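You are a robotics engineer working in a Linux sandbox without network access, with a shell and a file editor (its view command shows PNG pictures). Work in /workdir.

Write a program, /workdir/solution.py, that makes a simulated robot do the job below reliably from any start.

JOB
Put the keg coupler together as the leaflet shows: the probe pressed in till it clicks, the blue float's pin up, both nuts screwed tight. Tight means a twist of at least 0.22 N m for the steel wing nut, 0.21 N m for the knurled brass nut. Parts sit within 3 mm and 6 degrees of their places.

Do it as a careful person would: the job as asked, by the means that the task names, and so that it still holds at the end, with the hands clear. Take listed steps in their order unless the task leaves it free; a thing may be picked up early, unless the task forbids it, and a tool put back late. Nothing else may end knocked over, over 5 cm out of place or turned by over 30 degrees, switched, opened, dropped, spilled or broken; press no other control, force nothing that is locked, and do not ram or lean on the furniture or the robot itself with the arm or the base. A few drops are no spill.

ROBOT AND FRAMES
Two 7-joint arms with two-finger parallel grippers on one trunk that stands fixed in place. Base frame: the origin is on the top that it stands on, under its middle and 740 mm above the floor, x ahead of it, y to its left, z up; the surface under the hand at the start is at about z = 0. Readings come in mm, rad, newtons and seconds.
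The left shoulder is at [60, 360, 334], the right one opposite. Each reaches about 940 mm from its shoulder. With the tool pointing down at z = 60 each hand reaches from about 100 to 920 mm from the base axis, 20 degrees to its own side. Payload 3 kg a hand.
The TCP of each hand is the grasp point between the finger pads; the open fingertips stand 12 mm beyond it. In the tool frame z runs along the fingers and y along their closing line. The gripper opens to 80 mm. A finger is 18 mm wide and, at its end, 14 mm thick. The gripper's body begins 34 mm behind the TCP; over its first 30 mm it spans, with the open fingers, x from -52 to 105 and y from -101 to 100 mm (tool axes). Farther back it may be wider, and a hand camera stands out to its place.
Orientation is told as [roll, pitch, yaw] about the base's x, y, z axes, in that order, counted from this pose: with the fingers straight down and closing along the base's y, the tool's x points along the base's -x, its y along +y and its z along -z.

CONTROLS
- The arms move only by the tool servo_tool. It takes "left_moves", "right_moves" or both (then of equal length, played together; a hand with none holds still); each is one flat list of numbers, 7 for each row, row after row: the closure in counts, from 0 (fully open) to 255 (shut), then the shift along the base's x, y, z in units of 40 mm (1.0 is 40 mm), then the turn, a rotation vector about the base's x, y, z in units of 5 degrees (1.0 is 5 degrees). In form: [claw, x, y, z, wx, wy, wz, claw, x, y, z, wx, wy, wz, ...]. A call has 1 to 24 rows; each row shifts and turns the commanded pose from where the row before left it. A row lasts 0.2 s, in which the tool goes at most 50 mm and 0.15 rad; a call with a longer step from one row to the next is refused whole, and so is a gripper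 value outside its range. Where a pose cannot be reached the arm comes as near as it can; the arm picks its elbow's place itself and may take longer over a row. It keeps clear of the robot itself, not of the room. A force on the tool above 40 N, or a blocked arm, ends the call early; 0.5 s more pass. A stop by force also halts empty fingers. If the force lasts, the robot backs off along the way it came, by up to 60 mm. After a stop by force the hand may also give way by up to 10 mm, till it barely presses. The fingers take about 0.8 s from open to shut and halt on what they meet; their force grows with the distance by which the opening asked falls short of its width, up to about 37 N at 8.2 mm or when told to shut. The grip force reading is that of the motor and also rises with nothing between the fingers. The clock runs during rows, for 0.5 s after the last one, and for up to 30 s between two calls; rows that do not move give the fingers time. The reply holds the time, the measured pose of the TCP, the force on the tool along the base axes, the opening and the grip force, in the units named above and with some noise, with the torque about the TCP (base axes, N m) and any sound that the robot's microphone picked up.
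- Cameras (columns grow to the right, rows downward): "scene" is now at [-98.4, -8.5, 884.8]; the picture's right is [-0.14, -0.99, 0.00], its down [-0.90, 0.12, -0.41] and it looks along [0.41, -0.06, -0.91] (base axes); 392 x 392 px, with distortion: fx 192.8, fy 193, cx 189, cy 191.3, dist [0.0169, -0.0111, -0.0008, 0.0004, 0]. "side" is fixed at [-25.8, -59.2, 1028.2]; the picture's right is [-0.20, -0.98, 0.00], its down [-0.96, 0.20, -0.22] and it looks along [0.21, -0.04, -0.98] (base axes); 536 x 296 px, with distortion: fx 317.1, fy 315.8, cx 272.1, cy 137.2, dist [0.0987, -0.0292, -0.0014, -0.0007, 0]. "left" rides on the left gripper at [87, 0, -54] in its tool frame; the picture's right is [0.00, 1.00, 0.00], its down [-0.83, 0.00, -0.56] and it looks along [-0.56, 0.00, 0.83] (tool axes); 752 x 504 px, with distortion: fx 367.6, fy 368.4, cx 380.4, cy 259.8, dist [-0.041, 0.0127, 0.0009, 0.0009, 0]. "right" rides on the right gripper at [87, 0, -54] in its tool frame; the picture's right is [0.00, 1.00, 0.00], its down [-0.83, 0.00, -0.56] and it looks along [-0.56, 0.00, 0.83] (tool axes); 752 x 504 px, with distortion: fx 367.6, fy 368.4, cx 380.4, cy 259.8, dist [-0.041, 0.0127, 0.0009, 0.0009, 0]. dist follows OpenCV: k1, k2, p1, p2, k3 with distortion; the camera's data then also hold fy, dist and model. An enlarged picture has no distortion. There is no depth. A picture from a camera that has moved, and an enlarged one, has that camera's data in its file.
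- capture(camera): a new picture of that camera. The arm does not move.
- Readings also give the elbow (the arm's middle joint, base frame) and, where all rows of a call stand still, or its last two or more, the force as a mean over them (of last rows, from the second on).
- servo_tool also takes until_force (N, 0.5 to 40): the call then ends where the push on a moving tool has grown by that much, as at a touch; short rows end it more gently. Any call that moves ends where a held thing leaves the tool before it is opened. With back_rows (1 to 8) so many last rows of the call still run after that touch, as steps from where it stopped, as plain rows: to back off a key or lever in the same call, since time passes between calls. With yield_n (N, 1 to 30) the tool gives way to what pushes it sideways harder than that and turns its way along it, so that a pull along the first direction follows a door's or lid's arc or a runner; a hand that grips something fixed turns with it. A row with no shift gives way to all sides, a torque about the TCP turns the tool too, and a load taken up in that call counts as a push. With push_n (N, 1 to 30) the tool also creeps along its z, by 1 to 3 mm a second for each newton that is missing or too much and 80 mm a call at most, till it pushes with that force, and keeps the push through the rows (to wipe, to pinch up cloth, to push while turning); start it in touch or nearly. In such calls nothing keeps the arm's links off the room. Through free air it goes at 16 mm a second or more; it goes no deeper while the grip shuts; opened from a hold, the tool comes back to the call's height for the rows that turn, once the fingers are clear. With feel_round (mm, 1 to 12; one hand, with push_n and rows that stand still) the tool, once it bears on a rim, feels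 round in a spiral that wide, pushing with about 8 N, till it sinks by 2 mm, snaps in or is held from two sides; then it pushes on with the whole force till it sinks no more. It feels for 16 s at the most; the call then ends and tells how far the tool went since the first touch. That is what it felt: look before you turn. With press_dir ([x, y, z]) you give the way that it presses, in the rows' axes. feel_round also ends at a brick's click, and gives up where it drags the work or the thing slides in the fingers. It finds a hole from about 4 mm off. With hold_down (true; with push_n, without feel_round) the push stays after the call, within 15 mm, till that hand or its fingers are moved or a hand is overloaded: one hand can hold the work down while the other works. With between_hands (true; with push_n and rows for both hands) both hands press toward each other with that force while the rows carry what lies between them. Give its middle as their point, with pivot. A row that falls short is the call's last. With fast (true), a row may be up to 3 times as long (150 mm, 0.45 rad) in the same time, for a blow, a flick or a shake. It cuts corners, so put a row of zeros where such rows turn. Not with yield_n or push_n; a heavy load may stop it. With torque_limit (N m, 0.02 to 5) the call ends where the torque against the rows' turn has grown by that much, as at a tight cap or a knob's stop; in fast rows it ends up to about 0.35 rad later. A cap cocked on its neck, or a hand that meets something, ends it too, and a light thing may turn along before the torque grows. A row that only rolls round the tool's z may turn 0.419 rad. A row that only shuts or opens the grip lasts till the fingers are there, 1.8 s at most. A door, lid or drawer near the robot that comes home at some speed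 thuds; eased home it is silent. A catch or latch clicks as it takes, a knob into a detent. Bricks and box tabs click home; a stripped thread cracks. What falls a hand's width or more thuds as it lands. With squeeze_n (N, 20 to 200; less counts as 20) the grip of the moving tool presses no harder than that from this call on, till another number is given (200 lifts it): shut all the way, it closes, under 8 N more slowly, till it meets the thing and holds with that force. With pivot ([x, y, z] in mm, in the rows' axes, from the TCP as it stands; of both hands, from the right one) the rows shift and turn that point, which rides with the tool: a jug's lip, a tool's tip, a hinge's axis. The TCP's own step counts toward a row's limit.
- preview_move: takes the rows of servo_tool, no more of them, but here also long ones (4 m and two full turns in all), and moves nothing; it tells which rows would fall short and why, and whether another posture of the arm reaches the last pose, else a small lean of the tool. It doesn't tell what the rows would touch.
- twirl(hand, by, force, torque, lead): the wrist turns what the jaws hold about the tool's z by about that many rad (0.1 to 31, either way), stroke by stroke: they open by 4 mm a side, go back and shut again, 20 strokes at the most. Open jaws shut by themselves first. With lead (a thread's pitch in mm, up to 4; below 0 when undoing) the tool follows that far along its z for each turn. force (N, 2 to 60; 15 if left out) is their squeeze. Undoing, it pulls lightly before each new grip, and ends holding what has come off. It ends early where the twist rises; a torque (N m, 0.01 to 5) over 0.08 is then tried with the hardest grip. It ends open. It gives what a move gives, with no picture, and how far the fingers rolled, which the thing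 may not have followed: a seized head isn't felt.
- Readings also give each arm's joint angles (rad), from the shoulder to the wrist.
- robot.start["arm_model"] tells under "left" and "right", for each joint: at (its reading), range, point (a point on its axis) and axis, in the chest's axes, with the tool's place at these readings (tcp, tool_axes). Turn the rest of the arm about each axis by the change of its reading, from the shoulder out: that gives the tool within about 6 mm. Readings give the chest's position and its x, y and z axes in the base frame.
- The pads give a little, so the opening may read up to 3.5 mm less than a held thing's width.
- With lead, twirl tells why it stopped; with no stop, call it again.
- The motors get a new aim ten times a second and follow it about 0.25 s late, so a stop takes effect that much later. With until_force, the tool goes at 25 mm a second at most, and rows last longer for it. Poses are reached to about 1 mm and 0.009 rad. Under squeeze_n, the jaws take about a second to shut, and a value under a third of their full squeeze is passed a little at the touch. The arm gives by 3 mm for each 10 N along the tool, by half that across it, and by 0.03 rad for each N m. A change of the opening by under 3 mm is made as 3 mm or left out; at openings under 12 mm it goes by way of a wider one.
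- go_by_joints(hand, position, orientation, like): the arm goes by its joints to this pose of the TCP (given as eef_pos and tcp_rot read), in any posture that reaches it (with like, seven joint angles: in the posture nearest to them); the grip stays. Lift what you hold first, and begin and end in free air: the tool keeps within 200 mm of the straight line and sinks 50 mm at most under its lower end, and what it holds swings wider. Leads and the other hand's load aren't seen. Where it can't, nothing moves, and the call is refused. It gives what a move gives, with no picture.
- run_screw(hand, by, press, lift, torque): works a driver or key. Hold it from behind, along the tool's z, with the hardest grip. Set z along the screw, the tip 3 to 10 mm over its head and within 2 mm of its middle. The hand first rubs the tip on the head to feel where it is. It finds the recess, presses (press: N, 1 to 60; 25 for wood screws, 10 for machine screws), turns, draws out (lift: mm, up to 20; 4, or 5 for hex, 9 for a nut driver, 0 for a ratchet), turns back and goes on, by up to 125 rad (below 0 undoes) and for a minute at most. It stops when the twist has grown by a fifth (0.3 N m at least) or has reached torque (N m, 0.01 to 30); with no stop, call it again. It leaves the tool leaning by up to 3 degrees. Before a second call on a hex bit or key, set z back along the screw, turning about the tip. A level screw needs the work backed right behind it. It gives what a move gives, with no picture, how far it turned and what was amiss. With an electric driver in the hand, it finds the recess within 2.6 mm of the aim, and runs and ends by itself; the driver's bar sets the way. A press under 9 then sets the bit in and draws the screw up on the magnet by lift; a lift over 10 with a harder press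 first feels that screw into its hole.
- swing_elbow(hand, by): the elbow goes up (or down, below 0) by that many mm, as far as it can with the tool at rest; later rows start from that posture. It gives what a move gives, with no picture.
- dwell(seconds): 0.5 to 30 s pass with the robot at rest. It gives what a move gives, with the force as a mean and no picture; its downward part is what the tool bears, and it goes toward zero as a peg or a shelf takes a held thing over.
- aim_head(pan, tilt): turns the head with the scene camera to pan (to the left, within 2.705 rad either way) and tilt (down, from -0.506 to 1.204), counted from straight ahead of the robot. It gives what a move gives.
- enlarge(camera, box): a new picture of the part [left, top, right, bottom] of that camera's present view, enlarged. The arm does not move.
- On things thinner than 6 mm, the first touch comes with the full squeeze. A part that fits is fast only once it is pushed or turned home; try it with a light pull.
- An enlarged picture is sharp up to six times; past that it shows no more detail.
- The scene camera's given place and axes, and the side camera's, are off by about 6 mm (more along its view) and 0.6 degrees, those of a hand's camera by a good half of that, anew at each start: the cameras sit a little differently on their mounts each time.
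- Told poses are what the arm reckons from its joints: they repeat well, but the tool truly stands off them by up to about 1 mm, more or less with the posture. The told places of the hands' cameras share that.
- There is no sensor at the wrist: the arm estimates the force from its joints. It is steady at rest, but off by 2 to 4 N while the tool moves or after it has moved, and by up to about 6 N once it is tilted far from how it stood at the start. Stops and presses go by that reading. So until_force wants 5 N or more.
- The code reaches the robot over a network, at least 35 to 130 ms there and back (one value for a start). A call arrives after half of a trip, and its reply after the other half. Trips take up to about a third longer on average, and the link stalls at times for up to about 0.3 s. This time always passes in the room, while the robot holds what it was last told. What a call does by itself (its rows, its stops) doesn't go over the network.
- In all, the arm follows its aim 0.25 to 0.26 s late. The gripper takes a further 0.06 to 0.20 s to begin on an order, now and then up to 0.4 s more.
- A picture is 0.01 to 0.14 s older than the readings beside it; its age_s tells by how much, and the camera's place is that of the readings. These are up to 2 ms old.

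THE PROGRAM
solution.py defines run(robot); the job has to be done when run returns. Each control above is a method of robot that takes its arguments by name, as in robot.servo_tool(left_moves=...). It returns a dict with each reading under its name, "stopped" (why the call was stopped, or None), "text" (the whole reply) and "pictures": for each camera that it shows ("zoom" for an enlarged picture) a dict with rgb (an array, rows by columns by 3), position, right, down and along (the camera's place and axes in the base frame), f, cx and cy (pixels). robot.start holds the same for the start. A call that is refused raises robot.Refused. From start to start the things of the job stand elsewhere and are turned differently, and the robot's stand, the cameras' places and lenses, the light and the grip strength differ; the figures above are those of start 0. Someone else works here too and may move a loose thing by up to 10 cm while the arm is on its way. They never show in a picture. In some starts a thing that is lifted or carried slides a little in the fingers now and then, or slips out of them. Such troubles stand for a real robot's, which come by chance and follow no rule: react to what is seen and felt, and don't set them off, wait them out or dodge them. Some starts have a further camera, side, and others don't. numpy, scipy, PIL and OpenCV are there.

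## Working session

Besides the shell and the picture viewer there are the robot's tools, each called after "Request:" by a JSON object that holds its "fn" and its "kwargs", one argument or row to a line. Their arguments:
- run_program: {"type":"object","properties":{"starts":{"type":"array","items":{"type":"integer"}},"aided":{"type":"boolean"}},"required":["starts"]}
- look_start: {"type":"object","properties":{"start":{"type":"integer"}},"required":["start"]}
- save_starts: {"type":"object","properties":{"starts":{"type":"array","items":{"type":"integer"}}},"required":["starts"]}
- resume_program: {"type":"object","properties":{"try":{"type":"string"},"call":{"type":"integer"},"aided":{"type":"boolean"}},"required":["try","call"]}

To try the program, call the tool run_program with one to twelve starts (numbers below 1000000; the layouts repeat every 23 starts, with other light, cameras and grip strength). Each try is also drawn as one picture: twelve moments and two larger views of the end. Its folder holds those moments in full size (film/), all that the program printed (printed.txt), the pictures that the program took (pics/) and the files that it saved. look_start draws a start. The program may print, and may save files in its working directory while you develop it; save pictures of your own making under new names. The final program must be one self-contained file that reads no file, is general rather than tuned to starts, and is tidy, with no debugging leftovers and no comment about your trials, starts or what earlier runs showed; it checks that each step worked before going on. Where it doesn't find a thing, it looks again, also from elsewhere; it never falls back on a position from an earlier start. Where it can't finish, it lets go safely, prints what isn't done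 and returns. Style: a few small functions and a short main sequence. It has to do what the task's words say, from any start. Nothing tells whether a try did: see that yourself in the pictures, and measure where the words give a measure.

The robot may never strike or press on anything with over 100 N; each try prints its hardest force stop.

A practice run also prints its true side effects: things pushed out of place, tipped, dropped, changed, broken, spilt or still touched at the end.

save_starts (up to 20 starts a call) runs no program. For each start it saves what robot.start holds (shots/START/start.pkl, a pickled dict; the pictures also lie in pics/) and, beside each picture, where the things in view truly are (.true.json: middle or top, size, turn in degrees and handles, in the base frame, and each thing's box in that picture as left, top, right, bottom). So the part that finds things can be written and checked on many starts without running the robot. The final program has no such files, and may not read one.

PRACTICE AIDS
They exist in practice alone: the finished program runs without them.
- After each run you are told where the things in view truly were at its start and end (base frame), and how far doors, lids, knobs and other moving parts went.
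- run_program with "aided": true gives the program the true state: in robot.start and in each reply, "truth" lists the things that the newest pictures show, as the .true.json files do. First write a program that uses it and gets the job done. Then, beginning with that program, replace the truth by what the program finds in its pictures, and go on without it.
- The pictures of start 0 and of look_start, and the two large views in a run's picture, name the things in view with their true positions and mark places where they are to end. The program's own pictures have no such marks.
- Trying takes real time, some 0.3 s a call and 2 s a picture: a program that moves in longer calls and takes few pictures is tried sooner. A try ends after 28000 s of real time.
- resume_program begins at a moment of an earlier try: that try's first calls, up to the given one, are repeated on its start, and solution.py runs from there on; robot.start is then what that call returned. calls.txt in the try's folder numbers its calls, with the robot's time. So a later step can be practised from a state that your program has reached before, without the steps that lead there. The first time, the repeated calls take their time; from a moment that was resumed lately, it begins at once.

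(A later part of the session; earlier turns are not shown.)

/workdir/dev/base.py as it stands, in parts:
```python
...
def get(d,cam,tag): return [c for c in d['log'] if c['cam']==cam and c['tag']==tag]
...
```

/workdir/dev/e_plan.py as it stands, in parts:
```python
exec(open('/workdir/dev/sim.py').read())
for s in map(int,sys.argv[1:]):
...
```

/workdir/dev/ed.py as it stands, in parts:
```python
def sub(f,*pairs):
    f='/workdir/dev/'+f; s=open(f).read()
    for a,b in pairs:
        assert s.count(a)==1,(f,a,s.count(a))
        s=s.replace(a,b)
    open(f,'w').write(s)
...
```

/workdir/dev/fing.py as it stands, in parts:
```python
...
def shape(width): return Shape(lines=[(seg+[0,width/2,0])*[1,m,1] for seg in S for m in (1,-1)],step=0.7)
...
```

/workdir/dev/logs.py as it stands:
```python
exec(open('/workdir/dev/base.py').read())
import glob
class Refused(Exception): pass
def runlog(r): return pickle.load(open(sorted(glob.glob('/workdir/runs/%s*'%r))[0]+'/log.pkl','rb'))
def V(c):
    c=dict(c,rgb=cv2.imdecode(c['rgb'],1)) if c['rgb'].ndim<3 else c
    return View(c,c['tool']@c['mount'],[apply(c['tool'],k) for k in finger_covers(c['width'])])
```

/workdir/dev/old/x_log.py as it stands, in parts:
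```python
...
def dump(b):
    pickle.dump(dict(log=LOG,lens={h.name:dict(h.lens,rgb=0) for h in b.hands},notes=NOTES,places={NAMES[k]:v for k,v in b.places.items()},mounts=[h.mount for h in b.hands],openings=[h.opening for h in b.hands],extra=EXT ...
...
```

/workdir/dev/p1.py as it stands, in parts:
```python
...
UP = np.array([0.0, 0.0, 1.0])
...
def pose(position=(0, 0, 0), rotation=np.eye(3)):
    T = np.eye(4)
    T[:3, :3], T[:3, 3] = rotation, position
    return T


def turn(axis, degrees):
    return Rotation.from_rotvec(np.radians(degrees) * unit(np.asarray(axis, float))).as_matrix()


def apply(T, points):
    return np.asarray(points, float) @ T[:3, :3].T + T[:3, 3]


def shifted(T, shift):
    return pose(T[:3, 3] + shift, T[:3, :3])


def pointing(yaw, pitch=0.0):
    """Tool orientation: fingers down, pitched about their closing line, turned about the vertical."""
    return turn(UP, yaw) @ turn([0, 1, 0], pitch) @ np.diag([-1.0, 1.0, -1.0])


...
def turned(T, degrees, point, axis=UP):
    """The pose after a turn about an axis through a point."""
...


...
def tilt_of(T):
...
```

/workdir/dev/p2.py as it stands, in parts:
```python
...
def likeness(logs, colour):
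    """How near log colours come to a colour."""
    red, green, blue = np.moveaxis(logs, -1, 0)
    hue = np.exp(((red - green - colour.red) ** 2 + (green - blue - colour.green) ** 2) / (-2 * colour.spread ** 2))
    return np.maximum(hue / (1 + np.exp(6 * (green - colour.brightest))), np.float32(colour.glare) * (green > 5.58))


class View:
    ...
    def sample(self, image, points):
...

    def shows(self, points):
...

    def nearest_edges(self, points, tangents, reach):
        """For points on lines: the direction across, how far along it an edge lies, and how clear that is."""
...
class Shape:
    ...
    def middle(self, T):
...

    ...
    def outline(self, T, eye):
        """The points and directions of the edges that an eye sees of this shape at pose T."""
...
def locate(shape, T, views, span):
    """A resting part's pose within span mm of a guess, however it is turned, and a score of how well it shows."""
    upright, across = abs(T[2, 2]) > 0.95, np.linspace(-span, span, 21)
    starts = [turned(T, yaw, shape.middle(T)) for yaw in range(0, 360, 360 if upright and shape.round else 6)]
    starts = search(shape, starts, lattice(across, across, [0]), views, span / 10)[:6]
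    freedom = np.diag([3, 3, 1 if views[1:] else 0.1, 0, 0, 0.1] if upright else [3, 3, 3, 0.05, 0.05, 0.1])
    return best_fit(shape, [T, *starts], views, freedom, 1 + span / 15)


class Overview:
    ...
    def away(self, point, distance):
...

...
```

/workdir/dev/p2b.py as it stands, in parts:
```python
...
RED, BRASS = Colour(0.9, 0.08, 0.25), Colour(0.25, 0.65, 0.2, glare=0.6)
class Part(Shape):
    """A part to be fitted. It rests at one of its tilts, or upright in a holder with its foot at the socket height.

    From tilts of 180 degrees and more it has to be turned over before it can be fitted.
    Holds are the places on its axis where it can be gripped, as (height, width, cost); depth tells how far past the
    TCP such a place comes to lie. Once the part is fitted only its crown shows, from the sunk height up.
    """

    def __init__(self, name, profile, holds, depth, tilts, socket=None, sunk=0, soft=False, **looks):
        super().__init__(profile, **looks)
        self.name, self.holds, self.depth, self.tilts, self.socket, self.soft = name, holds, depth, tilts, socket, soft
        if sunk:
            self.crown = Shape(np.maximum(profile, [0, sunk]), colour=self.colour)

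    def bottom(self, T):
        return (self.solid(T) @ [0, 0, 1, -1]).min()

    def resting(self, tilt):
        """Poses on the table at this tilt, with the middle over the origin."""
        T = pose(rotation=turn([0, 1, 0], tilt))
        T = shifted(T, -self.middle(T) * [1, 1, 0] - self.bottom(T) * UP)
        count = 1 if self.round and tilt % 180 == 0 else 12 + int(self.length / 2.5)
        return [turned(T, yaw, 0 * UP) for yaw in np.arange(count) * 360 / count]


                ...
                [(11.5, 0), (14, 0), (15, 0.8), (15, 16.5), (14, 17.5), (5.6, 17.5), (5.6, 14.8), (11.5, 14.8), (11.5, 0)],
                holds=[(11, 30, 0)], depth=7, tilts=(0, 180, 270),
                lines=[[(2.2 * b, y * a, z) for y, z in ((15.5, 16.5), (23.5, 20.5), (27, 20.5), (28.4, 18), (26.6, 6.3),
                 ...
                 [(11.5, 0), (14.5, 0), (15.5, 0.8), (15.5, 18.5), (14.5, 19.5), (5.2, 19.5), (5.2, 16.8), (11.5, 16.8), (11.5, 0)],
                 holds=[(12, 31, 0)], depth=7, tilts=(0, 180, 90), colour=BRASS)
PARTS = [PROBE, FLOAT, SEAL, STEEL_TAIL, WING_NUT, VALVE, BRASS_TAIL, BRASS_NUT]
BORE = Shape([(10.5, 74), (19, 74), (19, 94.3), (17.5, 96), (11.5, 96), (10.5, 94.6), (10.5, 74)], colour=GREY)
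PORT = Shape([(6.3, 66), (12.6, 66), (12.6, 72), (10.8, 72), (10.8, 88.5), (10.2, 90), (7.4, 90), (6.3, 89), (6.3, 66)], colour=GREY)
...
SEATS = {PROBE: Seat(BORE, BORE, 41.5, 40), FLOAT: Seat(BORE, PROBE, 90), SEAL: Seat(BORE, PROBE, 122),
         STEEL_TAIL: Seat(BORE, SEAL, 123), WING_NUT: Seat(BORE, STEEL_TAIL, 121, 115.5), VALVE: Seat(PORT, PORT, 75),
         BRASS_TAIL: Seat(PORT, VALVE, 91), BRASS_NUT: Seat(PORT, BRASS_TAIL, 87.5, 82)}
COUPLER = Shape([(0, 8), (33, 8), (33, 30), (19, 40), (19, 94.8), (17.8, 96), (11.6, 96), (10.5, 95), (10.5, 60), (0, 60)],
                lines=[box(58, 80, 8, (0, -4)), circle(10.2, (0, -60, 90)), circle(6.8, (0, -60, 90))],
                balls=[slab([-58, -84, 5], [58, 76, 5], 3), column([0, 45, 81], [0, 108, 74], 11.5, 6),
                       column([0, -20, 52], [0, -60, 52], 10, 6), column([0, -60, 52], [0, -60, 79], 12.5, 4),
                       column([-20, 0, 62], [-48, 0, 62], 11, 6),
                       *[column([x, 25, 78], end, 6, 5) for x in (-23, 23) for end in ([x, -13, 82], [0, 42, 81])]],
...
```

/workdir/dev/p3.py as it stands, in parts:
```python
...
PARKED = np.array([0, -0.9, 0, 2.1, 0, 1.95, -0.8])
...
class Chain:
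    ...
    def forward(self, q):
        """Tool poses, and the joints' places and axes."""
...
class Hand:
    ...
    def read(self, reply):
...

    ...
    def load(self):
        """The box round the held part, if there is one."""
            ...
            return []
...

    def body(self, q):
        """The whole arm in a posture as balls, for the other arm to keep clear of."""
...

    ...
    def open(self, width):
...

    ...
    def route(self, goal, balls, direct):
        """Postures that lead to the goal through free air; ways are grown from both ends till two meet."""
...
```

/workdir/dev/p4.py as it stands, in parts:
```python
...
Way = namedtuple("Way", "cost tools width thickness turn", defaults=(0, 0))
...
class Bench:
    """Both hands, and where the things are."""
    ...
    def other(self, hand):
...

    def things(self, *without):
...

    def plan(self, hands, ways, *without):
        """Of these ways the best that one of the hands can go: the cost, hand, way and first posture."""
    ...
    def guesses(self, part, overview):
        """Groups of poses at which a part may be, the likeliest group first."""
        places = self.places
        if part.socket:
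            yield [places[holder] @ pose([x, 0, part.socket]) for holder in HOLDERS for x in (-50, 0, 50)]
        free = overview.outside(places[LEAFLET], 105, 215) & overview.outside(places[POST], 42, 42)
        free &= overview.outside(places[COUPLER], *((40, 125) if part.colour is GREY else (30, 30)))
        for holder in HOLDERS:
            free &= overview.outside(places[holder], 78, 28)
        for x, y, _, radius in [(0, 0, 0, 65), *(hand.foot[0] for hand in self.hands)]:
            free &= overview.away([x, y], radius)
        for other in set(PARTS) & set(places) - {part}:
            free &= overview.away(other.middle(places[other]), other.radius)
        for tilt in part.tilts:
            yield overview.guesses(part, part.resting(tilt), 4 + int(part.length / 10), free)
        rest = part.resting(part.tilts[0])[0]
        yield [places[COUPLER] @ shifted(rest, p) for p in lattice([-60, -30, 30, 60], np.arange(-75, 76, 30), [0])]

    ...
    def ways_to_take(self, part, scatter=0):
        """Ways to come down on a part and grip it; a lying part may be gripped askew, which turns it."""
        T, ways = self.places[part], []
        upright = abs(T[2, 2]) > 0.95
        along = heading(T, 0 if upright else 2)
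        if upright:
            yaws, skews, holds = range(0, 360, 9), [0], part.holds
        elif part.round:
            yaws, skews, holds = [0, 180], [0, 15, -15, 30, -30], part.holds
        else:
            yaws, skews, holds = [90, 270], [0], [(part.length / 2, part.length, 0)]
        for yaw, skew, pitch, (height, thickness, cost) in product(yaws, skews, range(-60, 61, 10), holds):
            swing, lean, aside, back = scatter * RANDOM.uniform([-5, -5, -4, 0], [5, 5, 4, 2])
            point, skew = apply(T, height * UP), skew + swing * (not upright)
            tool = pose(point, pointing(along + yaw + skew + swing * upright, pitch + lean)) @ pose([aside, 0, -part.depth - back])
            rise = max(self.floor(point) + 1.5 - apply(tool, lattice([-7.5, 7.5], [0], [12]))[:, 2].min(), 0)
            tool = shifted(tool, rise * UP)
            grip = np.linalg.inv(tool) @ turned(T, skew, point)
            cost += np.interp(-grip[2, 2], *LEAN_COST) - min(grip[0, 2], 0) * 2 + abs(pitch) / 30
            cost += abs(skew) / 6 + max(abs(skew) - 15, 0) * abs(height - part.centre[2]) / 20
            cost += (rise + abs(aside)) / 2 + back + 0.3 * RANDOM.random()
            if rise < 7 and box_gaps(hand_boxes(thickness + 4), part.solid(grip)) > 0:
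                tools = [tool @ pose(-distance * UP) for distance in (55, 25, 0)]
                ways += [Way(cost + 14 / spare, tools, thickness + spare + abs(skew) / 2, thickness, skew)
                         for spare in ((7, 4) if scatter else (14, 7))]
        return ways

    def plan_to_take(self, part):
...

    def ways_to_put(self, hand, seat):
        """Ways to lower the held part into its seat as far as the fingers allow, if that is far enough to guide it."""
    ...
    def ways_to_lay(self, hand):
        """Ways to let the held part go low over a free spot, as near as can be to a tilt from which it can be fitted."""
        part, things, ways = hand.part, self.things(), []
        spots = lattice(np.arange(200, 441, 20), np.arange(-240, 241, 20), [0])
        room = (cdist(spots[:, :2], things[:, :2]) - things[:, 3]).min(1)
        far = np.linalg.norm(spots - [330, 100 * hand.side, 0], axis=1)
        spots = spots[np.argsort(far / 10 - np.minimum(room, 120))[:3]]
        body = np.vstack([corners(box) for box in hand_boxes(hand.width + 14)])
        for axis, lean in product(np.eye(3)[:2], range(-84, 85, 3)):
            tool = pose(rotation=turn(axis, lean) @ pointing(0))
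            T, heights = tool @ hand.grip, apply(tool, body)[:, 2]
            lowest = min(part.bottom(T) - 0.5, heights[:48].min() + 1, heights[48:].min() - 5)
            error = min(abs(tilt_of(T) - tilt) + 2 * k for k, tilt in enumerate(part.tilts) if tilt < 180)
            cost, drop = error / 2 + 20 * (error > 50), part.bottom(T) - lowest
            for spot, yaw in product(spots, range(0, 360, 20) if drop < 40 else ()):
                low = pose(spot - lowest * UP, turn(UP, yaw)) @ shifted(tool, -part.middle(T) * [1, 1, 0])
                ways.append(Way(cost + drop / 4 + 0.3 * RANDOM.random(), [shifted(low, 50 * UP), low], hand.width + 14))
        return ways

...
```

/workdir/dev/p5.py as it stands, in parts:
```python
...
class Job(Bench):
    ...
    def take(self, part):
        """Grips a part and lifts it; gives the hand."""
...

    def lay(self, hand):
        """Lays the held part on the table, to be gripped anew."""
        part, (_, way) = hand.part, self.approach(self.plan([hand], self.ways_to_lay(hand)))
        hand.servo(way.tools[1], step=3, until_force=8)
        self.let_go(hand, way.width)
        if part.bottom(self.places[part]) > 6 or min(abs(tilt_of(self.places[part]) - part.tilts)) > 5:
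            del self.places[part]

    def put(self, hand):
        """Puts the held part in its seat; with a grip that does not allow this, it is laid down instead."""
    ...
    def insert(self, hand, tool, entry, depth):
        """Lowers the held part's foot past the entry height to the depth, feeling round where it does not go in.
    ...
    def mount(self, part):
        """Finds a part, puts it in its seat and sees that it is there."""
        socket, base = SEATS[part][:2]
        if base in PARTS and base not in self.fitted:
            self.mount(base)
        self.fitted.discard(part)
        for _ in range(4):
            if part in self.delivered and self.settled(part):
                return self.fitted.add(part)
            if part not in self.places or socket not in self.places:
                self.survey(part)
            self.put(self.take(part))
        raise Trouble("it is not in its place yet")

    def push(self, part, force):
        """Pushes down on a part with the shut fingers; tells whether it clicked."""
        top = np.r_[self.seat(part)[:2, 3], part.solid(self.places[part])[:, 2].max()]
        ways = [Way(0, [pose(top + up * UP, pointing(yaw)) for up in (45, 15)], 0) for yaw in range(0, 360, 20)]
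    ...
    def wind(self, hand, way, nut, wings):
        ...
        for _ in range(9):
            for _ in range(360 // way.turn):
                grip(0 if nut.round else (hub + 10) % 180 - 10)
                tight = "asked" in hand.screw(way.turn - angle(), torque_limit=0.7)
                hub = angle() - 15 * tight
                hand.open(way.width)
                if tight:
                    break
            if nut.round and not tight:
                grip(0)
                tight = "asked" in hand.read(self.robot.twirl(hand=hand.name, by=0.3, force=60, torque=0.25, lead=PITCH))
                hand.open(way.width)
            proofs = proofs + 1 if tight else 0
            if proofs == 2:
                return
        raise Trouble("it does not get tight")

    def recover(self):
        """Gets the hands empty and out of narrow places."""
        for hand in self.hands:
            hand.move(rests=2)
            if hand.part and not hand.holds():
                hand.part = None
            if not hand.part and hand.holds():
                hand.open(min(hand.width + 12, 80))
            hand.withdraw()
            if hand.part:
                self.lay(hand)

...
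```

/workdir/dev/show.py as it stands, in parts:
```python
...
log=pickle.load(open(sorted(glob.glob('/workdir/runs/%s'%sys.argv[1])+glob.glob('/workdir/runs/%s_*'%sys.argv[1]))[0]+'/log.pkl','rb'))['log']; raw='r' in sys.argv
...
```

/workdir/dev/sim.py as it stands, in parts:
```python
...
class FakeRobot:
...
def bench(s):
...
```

```bash
cd /workdir/dev; grep -n "BRASS_NUT" ../runs/034_start20/notes.txt | cut -c1-200 | head -20; OMP_NUM_THREADS=1 python3 show.py 034_start20 100 101 102 r
```

```text
45:[16 c40] find_part loc BRASS_NUT [ 232.9 -167.4   -0.5][0. 0. 1.] d[0.  0.7 0. ] v1 0.22 p0.10 err[-0.1  0.6 -0.7] tilt0
46:[16 c40] find_part loc BRASS_NUT [ 231.6 -168.    19.5][ 0.  0. -1.] d[-1.3  0.1 -0. ] v1 0.12 p0.11 err[-1.4 -0.  -0.3] tilt0
47:[16 c40] find_part loc BRASS_NUT [ 247.1 -170.7   14.8][-0.97  0.26  0.02] d[ 4.8 -0.  -0.5] v1 0.1 p0.14 err[ 4.7 -0.2  5. ] tilt0
48:[17 c41] find_part loc BRASS_NUT [ 298.  -420.7   -0.1][0. 0. 1.] d[ 1.5  0.9 -0. ] v1 0.09 p0.35 err[  65.  -252.7   -0.3] tilt0
49:[17 c41] find_part loc BRASS_NUT [ 298.4 -421.5   19.5][ 0.  0. -1.] d[ 1.8  0.1 -0. ] v1 0.08 p0.35 err[  65.4 -253.5   -0.3] tilt0
50:[17 c41] find_part loc BRASS_NUT [ 281.9 -417.2   15.3][ 1. -0.  0.] d[-4.9  4.4 -0.2] v1 0.15 p0.34 err[  58.7 -249.2    5.3] tilt0
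51:[18 c42] find_part loc BRASS_NUT [299.   42.9   0.2][0. 0. 1.] d[0.8 0.2 0. ] v1 0.08 p0.28 err[ 66.  210.9  -0.1] tilt0
52:[18 c42] find_part loc BRASS_NUT [300.   42.3  19.5][ 0.  0. -1.] d[ 1.8 -0.4 -0. ] v1 0.07 p0.26 err[ 67.  210.3  -0.3] tilt0
53:[18 c42] find_part loc BRASS_NUT [292.6  47.8  16.1][ 0.99 -0.11 -0.01] d[4.1 4.  0.5] v1 0.12 p0.27 err[ 69.3 214.7   6. ] tilt0
54:[19 c43] find_part loc BRASS_NUT [ 231.5 -168.    19.1][ 0. -0. -1.] d[-1.1  0.  -0. ] v1 0.12 p0.11 err[-1.5 -0.  -0.7] tilt0
55:[19 c43] find_part loc BRASS_NUT [ 232.9 -167.4    0. ][0. 0. 1.] d[0.3 0.7 0. ] v1 0.23 p0.10 err[-0.1  0.6 -0.2] tilt0
56:[19 c43] find_part loc BRASS_NUT [ 246.8 -171.4   15.3][-0.96  0.28  0.02] d[ 4.8 -0.5 -0.1] v1 0.1 p0.15 err[ 4.4 -0.6  5.4] tilt0
57:[20 c44] find_part loc BRASS_NUT [ 298.2 -421.8   19.5][ 0.  0. -1.] d[ 1.3  2.4 -0. ] v1 0.08 p0.35 err[  65.2 -253.8   -0.2] tilt0
58:[20 c44] find_part loc BRASS_NUT [ 297.9 -420.8   -0. ][0. 0. 1.] d[ 1.   3.4 -0. ] v1 0.09 p0.35 err[  64.9 -252.8   -0.3] tilt0
59:[20 c44] find_part loc BRASS_NUT [ 301.7 -417.    15.5][-1.   -0.02 -0.02] d[-4.9  7.  -0.1] v1 0.16 p0.35 err[  59.  -249.2    5.4] tilt0
60:[21 c45] find_part loc BRASS_NUT [ 190.3 -421.8   19.5][ 0.  0. -1.] d[-0.   0.2  0. ] v1 0.05 p0.28 err[ -42.7 -253.8   -0.2] tilt0
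61:[21 c45] find_part loc BRASS_NUT [ 192.3 -420.6   -0. ][0. 0. 1.] d[ 2.   1.4 -0. ] v1 0.07 p0.28 err[ -40.7 -252.6   -0.3] tilt0
62:[21 c45] find_part loc BRASS_NUT [ 199.  -416.7   15.9][-1.   -0.01 -0.01] d[-1.1  5.1  0.3] v1 0.12 p0.28 err[ -43.8 -248.9    5.8] tilt0
63:[22 c46] find_part loc BRASS_NUT [ 246.7 -171.7   14. ][-0.97  0.24  0.02] d[-0.3 -2.8  0. ] v1 0.09 p0.13 err[ 4.2 -1.4  4.2] tilt0
64:[22 c46] find_part loc BRASS_NUT [ 233.  -167.3    0. ][0. 0. 1.] d[-4.5 -0.7  0. ] v1 0.22 p0.10 err[ 0.   0.7 -0.2] tilt0
```

View /tmp/m.png

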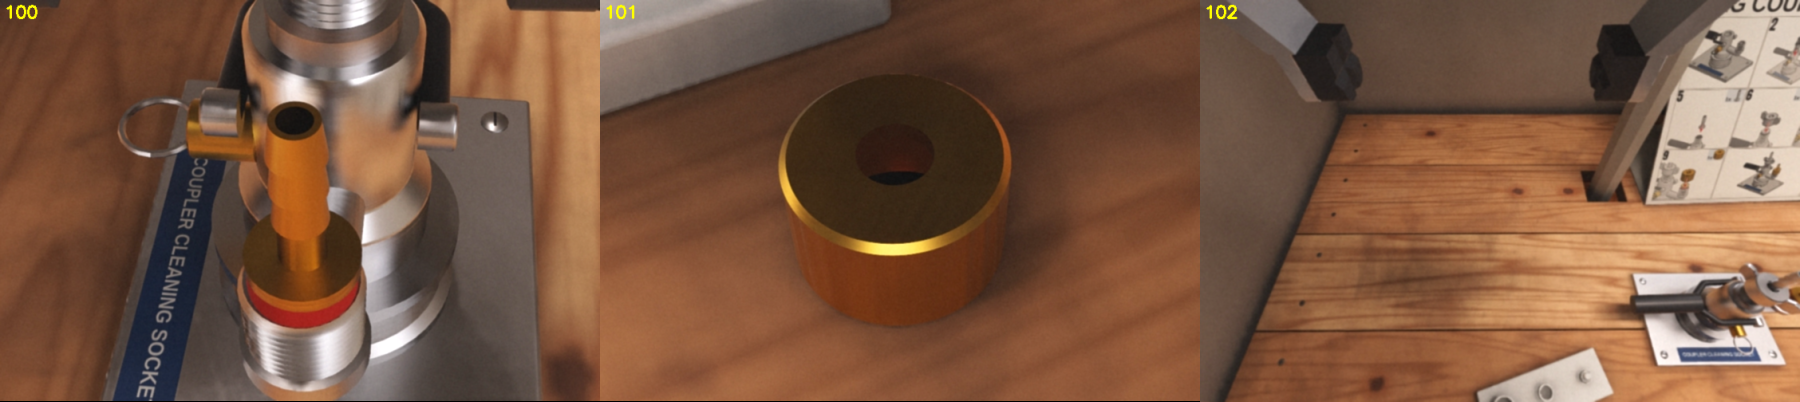

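```bash
cd /workdir/dev; cat > e_brass.py <<'E'
exec(open('/workdir/dev/logs.py').read())
KEY={'BRASS_TAIL':'brass hose','BRASS_NUT':'brass nut'}
rows=[]
for d in sorted(glob.glob('/workdir/runs/034_*')+glob.glob('/workdir/runs/030_*')):
    try: L=pickle.load(open(d+'/log.pkl','rb'))['log']
    except Exception as e: continue
    for i,c in enumerate(L):
        F=[f for f in c.get('fits',[]) if f[3] in('find_part','take','check_grip','sits') and f[0] in KEY]
        if not F or not c.get('truth'): continue
        v=V(c)
        for n,T,sc,who in F:
            p=eval(n); t=[t for t in c['truth'] if KEY[n] in t['name'] and 'centre' in t]
            err=np.linalg.norm((p.middle(T)-t[0]['centre'])[:2]) if t else 999
            good=err<4 and abs(tilt_of(T)-t[0]['tilt'])<20
            if not good and err<25: continue
            pts,tg=p.outline(T,v.eye); s=v.shows(pts)
            if s.sum()<12: continue
            nr,off,cl=v.nearest_edges(pts[s],tg[s],0.1)
            core=apply(T,p.core); lg=v.sample(v.logs,core[None])[0][v.shows(core)]
            if len(lg): rows.append((n,good,who,cl.sum()/(len(cl)+10),lg,d[-7:],i))
pickle.dump(rows,open('/tmp/brass.pkl','wb'))
for n in KEY:
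    R=sorted([r for r in rows if r[0]==n and r[1]],key=lambda r:r[3]*likeness(r[4],BRASS).mean()**.5)
    for r in R[:14]:
        lg=r[4]; print(n,r[2],r[5],r[6],'share %.2f paint %.2f'%(r[3],likeness(lg,BRASS).mean()),'rg gb g',np.median(np.c_[lg[:,0]-lg[:,1],lg[:,1]-lg[:,2],lg[:,1]],0))
    R=sorted([r for r in rows if r[0]==n and not r[1]],key=lambda r:-r[3])
    for r in R[:6]:
        lg=r[4]; print(' false',n,r[2],r[5],r[6],'share %.2f paint %.2f'%(r[3],likeness(lg,BRASS).mean()),'rg gb g',np.median(np.c_[lg[:,0]-lg[:,1],lg[:,1]-lg[:,2],lg[:,1]],0))
E
OMP_NUM_THREADS=1 python3 e_brass.py; OMP_NUM_THREADS=1 python3 show.py 034_start20 15 106 112 r
```

```text
BRASS_TAIL take start11 83 share 0.49 paint 0.28 rg gb g [0.49 0.87 4.73]
BRASS_TAIL take start18 162 share 0.52 paint 0.32 rg gb g [0.47 0.89 4.62]
BRASS_TAIL find_part _start1 169 share 0.50 paint 0.37 rg gb g [0.06 0.2  5.5 ]
BRASS_TAIL find_part _start1 109 share 0.39 paint 0.62 rg gb g [0.19 0.51 5.39]
BRASS_TAIL take start18 161 share 0.55 paint 0.35 rg gb g [0.46 0.9  4.69]
BRASS_TAIL check_grip start19 96 share 0.61 paint 0.32 rg gb g [0.28 0.36 4.28]
BRASS_TAIL check_grip start19 96 share 0.61 paint 0.32 rg gb g [0.28 0.36 4.28]
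BRASS_TAIL take start11 82 share 0.59 paint 0.36 rg gb g [0.41 0.87 4.82]
BRASS_TAIL take start10 69 share 0.57 paint 0.40 rg gb g [0.43 0.84 4.6 ]
BRASS_TAIL take _start2 93 share 0.63 paint 0.32 rg gb g [0.44 0.87 4.79]
BRASS_TAIL check_grip start20 95 share 0.55 paint 0.42 rg gb g [0.3  0.38 4.26]
BRASS_TAIL check_grip start20 95 share 0.55 paint 0.42 rg gb g [0.3  0.38 4.26]
BRASS_TAIL find_part _start1 61 share 0.60 paint 0.36 rg gb g [0.08 0.2  5.47]
BRASS_TAIL check_grip start15 72 share 0.52 paint 0.49 rg gb g [0.39 0.67 4.4 ]
 false BRASS_TAIL find_part _start1 110 share 0.48 paint 0.24 rg gb g [0.01 0.02 5.45]
 false BRASS_TAIL find_part start11 84 share 0.47 paint 0.01 rg gb g [0.04 0.08 5.16]
 false BRASS_TAIL find_part start11 84 share 0.45 paint 0.01 rg gb g [0.03 0.06 5.17]
 false BRASS_TAIL find_part _start1 110 share 0.43 paint 0.20 rg gb g [0.02 0.03 5.43]
 false BRASS_TAIL find_part _start7 100 share 0.37 paint 0.11 rg gb g [0.26 0.16 4.94]
 false BRASS_TAIL find_part _start1 62 share 0.34 paint 0.12 rg gb g [0.02 0.03 5.46]
BRASS_NUT find_part _start0 20 share 0.76 paint 0.03 rg gb g [0.03 0.12 5.54]
BRASS_NUT find_part _start0 22 share 0.75 paint 0.05 rg gb g [0.02 0.12 5.56]
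BRASS_NUT find_part start13 20 share 0.73 paint 0.06 rg gb g [0.06 0.16 5.51]
BRASS_NUT find_part start13 17 share 0.72 paint 0.06 rg gb g [0.06 0.15 5.56]
BRASS_NUT find_part start13 15 share 0.75 paint 0.06 rg gb g [0.06 0.15 5.54]
BRASS_NUT take _start8 91 share 0.40 paint 0.23 rg gb g [0.18 0.31 3.88]
BRASS_NUT take start20 101 share 0.41 paint 0.25 rg gb g [0.26 0.31 3.91]
BRASS_NUT find_part start20 15 share 0.68 paint 0.10 rg gb g [0.1  0.21 5.48]
BRASS_NUT find_part start20 112 share 0.73 paint 0.09 rg gb g [0.09 0.19 5.5 ]
BRASS_NUT find_part start20 106 share 0.72 paint 0.09 rg gb g [0.09 0.2  5.46]
BRASS_NUT sits _start1 101 share 0.26 paint 0.73 rg gb g [0.32 0.66 4.63]
BRASS_NUT find_part start11 110 share 0.83 paint 0.07 rg gb g [0.07 0.21 5.3 ]
BRASS_NUT find_part start20 22 share 0.70 paint 0.10 rg gb g [0.1  0.21 5.44]
BRASS_NUT find_part start20 109 share 0.74 paint 0.09 rg gb g [0.09 0.19 5.52]
 false BRASS_NUT find_part start11 163 share 0.58 paint 0.38 rg gb g [0.33 0.41 5.  ]
 false BRASS_NUT find_part start12 22 share 0.55 paint 0.27 rg gb g [0.31 0.34 4.91]
 false BRASS_NUT find_part start19 127 share 0.53 paint 0.22 rg gb g [0.19 0.3  5.17]
 false BRASS_NUT find_part start11 109 share 0.51 paint 0.36 rg gb g [0.25 0.37 4.99]
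 false BRASS_NUT find_part start12 21 share 0.49 paint 0.15 rg gb g [0.03 0.02 5.41]
 false BRASS_NUT find_part start11 67 share 0.48 paint 0.42 rg gb g [0.34 0.41 4.99]
```

View /tmp/m.png

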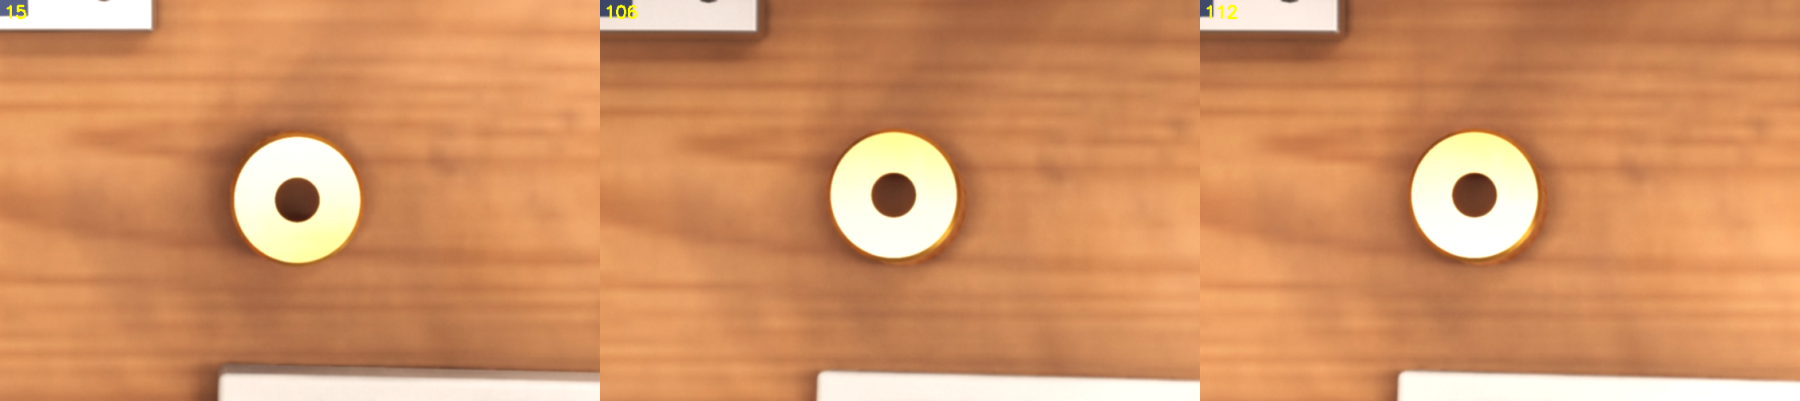

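```bash
cd /workdir/dev; cp p2.py old/p2_034b.py; cp p3.py old/p3_034b.py; cp p4.py old/p4_034b.py; cp p5.py old/p5_034b.py; cp p2b.py old/p2b_034b.py
cat > /tmp/e.py <<'E'
import sys; sys.path.insert(0,'/workdir/dev')
from ed import *
sub('p2.py',('(green > 5.58))','(green > 5.42))'),
 ('''    starts = [turned(T, yaw, shape.middle(T)) for yaw in range(0, 360, 360 if upright and shape.round else 6)]
''','''    rolled = [T @ pose(rotation=turn(UP, roll)) for roll in ([0] if upright or shape.round else range(-26, 27, 13))]
    starts = [turned(R, yaw, shape.middle(T)) for R in rolled for yaw in range(0, 360, 360 if upright and shape.round else 6)]
'''))
sub('p2b.py',('tilts=(0, 180, 270)','tilts=(0, 180, 90)'),
 ('''    From tilts of 180 degrees and more it has to be turned over before it can be fitted.
''',''))
sub('p4.py',
 ('''        for x, y, _, radius in [(0, 0, 0, 65), *(hand.foot[0] for hand in self.hands)]:
            free &= overview.away([x, y], radius)
''','''        for x, y, radius in (0, 0, 65), (60, 360, 140), (60, -360, 140):
            free &= overview.away([x, y], radius)
'''),
 ('''        """Ways to come down on a part and grip it; a lying part may be gripped askew, which turns it."""
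''','''        """Ways to come down on a part and grip it; a lying part may be gripped askew, which turns it.

        A wing nut that has to be turned is taken by its wing tips or, if they are not level, by its two faces.
        """
'''),
 ('''        if upright:
            yaws, skews, holds = range(0, 360, 9), [0], part.holds
        elif part.round:
            yaws, skews, holds = [0, 180], [0, 15, -15, 30, -30], part.holds
        else:
''','''        if upright and (part.round or T[2, 2] > 0):
            yaws, skews, holds = range(0, 360, 9), [0], part.holds
        elif part.round:
            yaws, skews, holds = [0, 180], [0, 15, -15, 30, -30], part.holds
        elif abs(T[2, 1]) < 0.2:
            yaws, skews, holds = [0, 180], [0], [(15, 57, 0)]
        else:
'''),
 ('''for k, tilt in enumerate(part.tilts) if tilt < 180)
''','''for k, tilt in enumerate(part.tilts) if tilt < 180)
            error += 0 if part.round else 60 * abs(T[2, 1])
'''))
sub('p5.py',('if nut.round and not tight:','if nut.round:'),
 ('''            self.put(self.take(part))
''','''            try:
                self.put(self.take(part))
            except Trouble:
                self.places.pop(part, None)
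                raise
'''),
 ('''        if part.bottom(self.places[part]) > 6 or min(abs(tilt_of(self.places[part]) - part.tilts)) > 5:
''','''        if unseen or part.bottom(self.places[part]) > 6 or min(abs(tilt_of(self.places[part]) - part.tilts)) > 5:
'''),
 ('''    def lay(self, hand):
        """Lays the held part on the table, to be gripped anew."""''','''    def lay(self, hand, unseen=False):
        """Lays the held part on the table, to be gripped anew; it has to be searched for if it may not rest there."""'''),
 ('''            if hand.part:
                self.lay(hand)''','''            if hand.part:
                self.lay(hand, unseen=hand.part.soft)'''))
E
python3 /tmp/e.py; grep -n -B6 "no free way" ../runs/034_start{15,18,20}/notes.txt | grep -v find_part | cut -c1-220; cat e_rank.py e_conf.py | head -60
```

```text
../runs/034_start15/notes.txt-73-[60 c285] plan tighten L 7.36 [329.8 -50.2 136.5][ 0.  0. -1.] w 76 t 180
../runs/034_start15/notes.txt-74-[60 c335] EVENT move<screw<wind stopped in row 16 (left hand): the torque grew by the amount asked; the commanded pose is now the measured one
../runs/034_start15/notes.txt-75-[60 c341] EVENT move<screw<wind stopped in row 4 (left hand): the torque grew by the amount asked; the commanded pose is now the measured one
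../runs/034_start15/notes.txt-76-[62 c351] sits fit WING_NUT [329.3 -50.4 115.9][0. 0. 1.] d[-0. -0.  0.] v2 0.4 p0.75 err[-0.7 -0.3 -1.3] tilt0
../runs/034_start15/notes.txt-77-[62 c351] STEP mount VALVE t 599.7
../runs/034_start15/notes.txt-78-[62 c353] plan take L 1.9 [ 397.7 -266.7   28.4][ 0.  0. -1.] w 33.0 t 0.0
../runs/034_start15/notes.txt:79:[62 c354] TROUBLE no free way for the left arm
--
../runs/034_start18/notes.txt-400-[120 c324] sits fit STEEL_TAIL.crown [329.9 -50.  123.4][ 0. -0.  1.] d[-0. -0. -0.] v2 0.37 p0.29 err[-0.  -0.   1.4] tilt0
../runs/034_start18/notes.txt-401-[120 c324] STEP mount WING_NUT t 776.0
../runs/034_start18/notes.txt-402-[120 c325] EVENT move<recover<attempt hardest press of base, trunk or arm so far: 40 N
../runs/034_start18/notes.txt-403-[120 c326] EVENT move<recover<attempt hardest press of base, trunk or arm so far: 40 N
../runs/034_start18/notes.txt-404-[120 c326] plan take L 20.03 [ 286.7 -127.    28.4][ 0.81  0.07 -0.58] w 26.71 t 4.42
../runs/034_start18/notes.txt-405-[120 c327] EVENT move<<genexpr><open hardest press of base, trunk or arm so far: 40 N
../runs/034_start18/notes.txt:406:[120 c327] TROUBLE no free way for the left arm
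../runs/034_start18/notes.txt-407-[120 c327] RETRY mount WING_NUT t 781.0
../runs/034_start18/notes.txt-408-[120 c328] EVENT move<recover<attempt hardest press of base, trunk or arm so far: 40 N
../runs/034_start18/notes.txt-409-[120 c329] EVENT move<recover<attempt hardest press of base, trunk or arm so far: 40 N
../runs/034_start18/notes.txt-410-[120 c329] plan take L 24.73 [ 284.2 -127.3   27. ][ 0.76  0.07 -0.64] w 26.94 t 4.89
../runs/034_start18/notes.txt-411-[120 c330] EVENT move<<genexpr><open hardest press of base, trunk or arm so far: 40 N
../runs/034_start18/notes.txt:412:[120 c330] TROUBLE no free way for the left arm
../runs/034_start18/notes.txt-413-[120 c330] RETRY mount WING_NUT t 793.3
../runs/034_start18/notes.txt-414-[120 c331] EVENT move<recover<attempt hardest press of base, trunk or arm so far: 40 N
../runs/034_start18/notes.txt-415-[120 c332] EVENT move<recover<attempt hardest press of base, trunk or arm so far: 40 N
../runs/034_start18/notes.txt-416-[120 c332] plan take L 30.59 [ 285.6 -126.9   27.4][ 0.87  0.04 -0.5 ] w 25.76 t 2.51
../runs/034_start18/notes.txt-417-[120 c333] EVENT move<<genexpr><open hardest press of base, trunk or arm so far: 40 N
../runs/034_start18/notes.txt:418:[120 c333] TROUBLE no free way for the left arm
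--
../runs/034_start18/notes.txt-423-[120 c335] TROUBLE there is no room for a hand
../runs/034_start18/notes.txt-424-[120 c335] RETRY mount WING_NUT t 812.7
../runs/034_start18/notes.txt-425-[120 c336] EVENT move<recover<attempt hardest press of base, trunk or arm so far: 40 N
../runs/034_start18/notes.txt-426-[120 c337] EVENT move<recover<attempt hardest press of base, trunk or arm so far: 40 N
../runs/034_start18/notes.txt-427-[120 c337] plan take L 40.06 [ 286.6 -127.    28.7][ 0.77  0.06 -0.63] w 26.76 t 4.51
../runs/034_start18/notes.txt-428-[120 c338] EVENT move<<genexpr><open hardest press of base, trunk or arm so far: 40 N
../runs/034_start18/notes.txt:429:[120 c338] TROUBLE no free way for the left arm
--
../runs/034_start18/notes.txt-442-[122 c349] take loc WING_NUT [ 299.2 -133.5   20.5][ 0.    1.   -0.04] d[ 8.8  1.9 -1. ] v2 0.2 p0.94 err[ 279.2 -279.8   10.2] tilt0
../runs/034_start18/notes.txt-443-[122 c349] TROUBLE it is not where it was
../runs/034_start18/notes.txt-444-[122 c349] RETRY mount WING_NUT t 842.9
../runs/034_start18/notes.txt-445-[122 c350] EVENT move<recover<attempt hardest press of base, trunk or arm so far: 40 N
../runs/034_start18/notes.txt-446-[122 c351] EVENT move<recover<attempt hardest press of base, trunk or arm so far: 40 N
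../runs/034_start18/notes.txt-447-[122 c352] EVENT move<<genexpr><open hardest press of base, trunk or arm so far: 40 N
../runs/034_start18/notes.txt:448:[122 c352] TROUBLE no free way for the left arm
--
../runs/034_start20/notes.txt-103-[32 c75] EVENT move<take<mount hardest press of base, trunk or arm so far: 48 N
../runs/034_start20/notes.txt-104-[32 c76] EVENT move<<genexpr><open hardest press of base, trunk or arm so far: 48 N
../runs/034_start20/notes.txt-105-[32 c77] EVENT move<take<mount hardest press of base, trunk or arm so far: 48 N
../runs/034_start20/notes.txt-106-[32 c78] EVENT move<take<mount hardest press of base, trunk or arm so far: 48 N
../runs/034_start20/notes.txt-107-[33 c79] grip PROBE L [80.2 -1.4 22.4][-0.97  0.02 -0.23] d[ 1.6 -0.4  0.3] bias 0 w 21.7 [0.35, 0.58] err[-0.3  0.   1.3] tilt87
../runs/034_start20/notes.txt-108-[33 c79] plan put L 1.24 [332.4 -51.9 127.8][-0.62  0.75 -0.23] w 31.7 t 0
../runs/034_start20/notes.txt:109:[33 c79] TROUBLE no free way for the left arm
--
../runs/034_start20/notes.txt-131-[35 c99] EVENT move<take<mount hardest press of base, trunk or arm so far: 48 N
../runs/034_start20/notes.txt-132-[35 c100] EVENT move<<genexpr><open hardest press of base, trunk or arm so far: 48 N
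../runs/034_start20/notes.txt-133-[35 c101] EVENT move<take<mount hardest press of base, trunk or arm so far: 48 N
../runs/034_start20/notes.txt-134-[35 c102] EVENT move<take<mount hardest press of base, trunk or arm so far: 48 N
../runs/034_start20/notes.txt-135-[36 c103] grip PROBE L [-70.8  -0.2  20.2][ 0.97  0.   -0.25] d[-0.4  0.1 -0.7] bias 0.67 w 21.7 [0.58, 0.58] err[ 0.5 -0.1  1. ] tilt86
../runs/034_start20/notes.txt-136-[36 c103] plan put L 1.95 [331.9 -51.2 118.1][-0.62  0.75 -0.25] w 31.7 t 0
../runs/034_start20/notes.txt:137:[36 c103] TROUBLE no free way for the left arm
--
../runs/034_start20/notes.txt-452-[78 c409] sits fit WING_NUT [330.3 -49.8 116.2][-0.01  0.    1.  ] d[ 0. -0.  0.] v2 0.37 p0.79 err[ 0.3  0.3 -1.1] tilt0
../runs/034_start20/notes.txt-453-[78 c409] STEP mount VALVE t 731.0
../runs/034_start20/notes.txt-454-[78 c410] EVENT move<recover<attempt hardest press of base, trunk or arm so far: 48 N
../runs/034_start20/notes.txt-455-[78 c411] EVENT move<recover<attempt hardest press of base, trunk or arm so far: 48 N
../runs/034_start20/notes.txt-456-[78 c411] plan take L 1.36 [ 368.7 -181.    26.2][ 0.  0. -1.] w 33.0 t 0.0
../runs/034_start20/notes.txt-457-[78 c412] EVENT move<<genexpr><open hardest press of base, trunk or arm so far: 48 N
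../runs/034_start20/notes.txt:458:[78 c412] TROUBLE no free way for the left arm
../runs/034_start20/notes.txt-459-[78 c412] RETRY mount VALVE t 737.4
../runs/034_start20/notes.txt-460-[78 c413] EVENT move<recover<attempt hardest press of base, trunk or arm so far: 48 N
../runs/034_start20/notes.txt-461-[78 c414] EVENT move<recover<attempt hardest press of base, trunk or arm so far: 48 N
../runs/034_start20/notes.txt-462-[78 c414] plan take L 1.46 [ 368.7 -181.    26.2][ 0.  0. -1.] w 33.0 t 0.0
../runs/034_start20/notes.txt-463-[78 c415] EVENT move<<genexpr><open hardest press of base, trunk or arm so far: 48 N
../runs/034_start20/notes.txt:464:[78 c415] TROUBLE no free way for the left arm
__name__='x'; exec(open('/workdir/dev/e_find.py').read())
import os
if os.path.exists('/tmp/patch.py'): exec(open('/tmp/patch.py').read())
runs=sorted(os.path.basename(r) for r in glob.glob('/workdir/runs/03[04]_*'))
for k in map(int,sys.argv[1:]):
  for run in runs[k:k+1]+(runs[23:] if k==22 else []):
    b=Bench(FR()); out=[]; t0=time.time()
    for n,(i,views,truth) in enumerate(surveys(run)):
        if n>1: break
        f='/tmp/fix_%s_%d.pkl'%(run,i); FX=[COUPLER,POST,*HOLDERS,LEAFLET]
        if not os.path.exists(f):
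            b.find_fixtures(Overview(views, (-20, -430), (620, 400), 2.5)); pickle.dump([b.places[s] for s in FX],open(f,'wb'))
        b.places=dict(zip(FX,pickle.load(open(f,'rb')))); ov=Overview(views)
        g=ov.guesses; ov.guesses=lambda s,r,c,free: g(s,r,20,free)
        for p,t in truth.items():
            if t['centre'][2]>24: continue
            tilt=min(p.tilts,key=lambda a: abs(min(a,360-a)-t['tilt'])); keep=p.tilts,p.socket; p.tilts,p.socket=(tilt,),None
            G=next(b.guesses(p,ov)); p.tilts,p.socket=keep
            r=[k for k,T in enumerate(G) if np.linalg.norm((p.middle(T)-t['centre'])[:2])<6+p.length/7]
            if not r or r[0]>0: out.append('%s:%s'%(N[p][:7],r[0] if r else 'X'))
        out.append('|')
    print(k,run,*out,'%.0fs'%(time.time()-t0),flush=True)
exec(open('/workdir/dev/logs.py').read()); exec(open('/workdir/dev/p4.py').read())
N={v:k for k,v in list(globals().items()) if isinstance(v,Part)}
for run in sys.argv[1:]:
    d=pickle.load(open('/workdir/runs/%s/log.pkl'%run,'rb')); log=d['log']; seen=set(); out=[]
    for i,c in enumerate(log[:60]):
        f=[f for f in c.get('fits',[]) if f[3]=='find_part']
        if not f: continue
        n,T,s,_=max(f,key=lambda f:f[2]); A=globals()[n]
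        if s<0.38 or n in seen: continue
        seen.add(n); view=V(c); line='%s%d'%(n,100*locate(A,T,[view],3)[1])
        for B in PARTS:
            if B is A or B is PROBE or (B.colour not in (GREY,BRASS,BLACK)) : continue
            spot=A.middle(T)*[1,1,0]
            starts=[shifted(B.resting(t)[0],spot) for t in B.tilts]+([pose(spot+B.socket*UP)] if B.socket else [])
            r=[locate(B,S,[view],8) for S in starts]; S,sc=max(r,key=lambda r:r[1])
            if sc>0.33: line+='(%s t%d %d)'%(N[B],tilt_of(S),sc*100)
        out.append(line)
    print(run[9:],*out,flush=True)
```

```bash
cd /workdir/dev; cat e_find.py; ls /tmp/fix_* | wc -l
cat > e_route0.py <<'E'
# collects route problems
exec(open('/workdir/dev/sim.py').read())
for s in map(int,sys.argv[1:]):
    b=bench(s); P=[]
    b.places[BORE]=b.places[COUPLER]; b.places[PORT]=b.places[COUPLER]@pose([0,-60,0])
    for h in b.hands:
        h.q=PARKED; h.tool=h.chain.forward(PARKED[None])[0][0]
    def goto(h,q,tag):
        o=b.other(h)
        if np.abs(o.q-PARKED).max()>0.1: goto(o,PARKED,'park')
        P.append((s,tag,h.name,h.q,q,np.vstack([b.things(),o.body(o.q)]),h.width,h.part and PARTS.index(h.part),h.grip)); h.q=q
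    for p in PARTS:
        c,h,w,q=b.plan_to_take(p); n=p.name.split()[-1]; S=SEATS[p]; seat=shifted(b.places[S.socket],S.height*UP)
        if h is not None:
            h.width=w.width; goto(h,q,'take '+n)
            G=np.linalg.inv(w.tools[-1])@turned(b.places[p],w.turn,apply(w.tools[-1],p.depth*UP))
            del b.places[p]; h.part,h.grip,h.width=p,G,w.thickness-1
            c2,h2,w2,q=b.plan([h],b.ways_to_put(h,seat))
            if h2 is None: c2,h2,w2,q=b.plan([h],b.ways_to_lay(h))
            if h2: goto(h,q,'put '+n)
            h.part=None
        T=b.places[p]=shifted(b.places[S.socket],(S.home or S.height)*UP)
        above=[*T[:2,3],max(T[2,3]+p.length+35,155)]
        c,h,w,q=b.plan(b.hands,[Way(0,[pose(above,pointing(yaw))],50) for yaw in range(0,360,20)])
        h.width=50; goto(h,q,'look '+n)
    pickle.dump(P,open('/tmp/route%d.pkl'%s,'wb'))
E
cat > e_route.py <<'E'
exec(open('/workdir/dev/sim.py').read())
for s in map(int,sys.argv[1:]):
    b=Bench(FakeRobot(s)); out=[]; tot=0; t0=time.time(); N=0
    for _,tag,hn,q0,q,balls,w,p,G in pickle.load(open('/tmp/route%d.pkl'%s,'rb')):
        h=b.hands[hn=='right']; h.q,h.width,h.grip=q0,w,G; h.part=None if p is None else PARTS[p]; t=time.time()
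        try:
            r=h.route(q,balls,True); pts=np.vstack([np.linspace(a,c,20) for a,c in zip([q0]+r,r)]); X=h.chain.forward(pts)[0][:,:3,3]
            L=np.linalg.norm(np.diff(X,axis=0),axis=1).sum()-np.linalg.norm(X[0]-X[-1]); tot+=L; N+=len(r)>1
            if L>700 or time.time()-t>2: out.append('%s %s n%d L%d %.0fs'%(tag,hn[0],len(r),L,time.time()-t))
        except Trouble: out.append('%s %s FAIL'%(tag,hn[0]))
    print(s,'%.0fs'%(time.time()-t0),'detours',N,'extra',int(tot),'|'.join(out),flush=True)
E
./par e_route0.py; ./par e_route.py
```

```text
exec(open('/workdir/dev/logs.py').read()); exec(open('/workdir/dev/p4.py').read())
N={v:k for k,v in list(globals().items()) if isinstance(v,Part)}
KEY=dict(zip(PARTS,['probe','float','seal','steel hose','wing','valve','brass hose','brass nut']))
class FR:
    start=pickle.load(open('/workdir/shots/0/start.pkl','rb'))
def surveys(run):
    d=pickle.load(open('/workdir/runs/%s/log.pkl'%run,'rb')); log=d['log']
    full=[i for i,c in enumerate(log) if c['box'] is None]
    for k,i in enumerate(full[:-3]):
        if all(log[j]['tool'][2,2]<-0.99 for j in full[k:k+2]):
            cs=[log[j] for j in full[k:k+4]]
            for c in cs[:2]: c['mount']=[e for e in cs[2:] if e['cam']==c['cam']][0]['mount']
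            truth={p:t for c in cs for t in c['truth'] or [] for p in PARTS if KEY[p] in t['name'] and 'centre' in t}
            yield i,[V(c) for c in cs],truth
if __name__=='__main__':
  for run in sys.argv[1:]:
    b=Bench(FR())
    for i,views,truth in surveys(run):
        b.find_fixtures(Overview(views, (-20, -430), (620, 400), 2.5)); ov=Overview(views); out=[]
        print({k:b.places[s][:2,3].round() for k,s in dict(C=COUPLER,P=POST,H0=HOLDERS[0],H1=HOLDERS[1],L=LEAFLET).items()})
        for p in [PROBE]:
            t=truth[p]
            for g in b.guesses(p,ov):
                for T in g[:6]:
                    T2,s=locate(p,shifted(T,b.floor(p.middle(T))*UP),views,6+p.length/7)
                    print(p.middle(T).round(),round(s,2),round(p.painted(T2,views),2))
                break
            T=shifted(turned(p.resting(86)[0],t['yaw']+90,0*UP),[*t['centre'][:2],0]); T2,s=locate(p,T,views,18); print('true',t['centre'],s,p.painted(T2,views))
        break
39
0 19s detours 24 extra 6783 look nut l n3 L683 6s|put valve l n4 L653 3s
1 17s detours 21 extra 4511 look probe l n3 L325 3s|look nut l FAIL|look nut l n3 L542 2s
2 11s detours 21 extra 5543 take probe l n2 L185 3s
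3 8s detours 22 extra 6166 put valve r n4 L756 2s
4 4s detours 17 extra 3482 
5 9s detours 15 extra 2917 put probe l n3 L313 3s|take nut l n4 L530 2s
6 20s detours 23 extra 6600 take valve l n4 L965 6s|take nut l FAIL
7 4s detours 20 extra 4001 
8 7s detours 20 extra 4252 
9 3s detours 20 extra 3496 
10 7s detours 19 extra 4620 
11 14s detours 23 extra 5556 put float l n5 L791 2s|look nut l FAIL
12 7s detours 20 extra 4991 take valve l n4 L810 2s
13 5s detours 15 extra 3619 
14 6s detours 21 extra 3988 
15 6s detours 21 extra 4324 
16 7s detours 23 extra 4634 
17 5s detours 22 extra 3442 
18 10s detours 22 extra 4765 put probe r n4 L1110 2s|look nut l n3 L154 2s|take nut l n2 L482 2s
19 12s detours 23 extra 4509 take nut l n2 L220 3s|put nut l n2 L118 2s
20 13s detours 22 extra 4501 put probe l FAIL|look nut l FAIL
21 7s detours 21 extra 4925 put probe r n4 L1032 2s
22 6s detours 19 extra 5518 put probe r n4 L1200 3s
```

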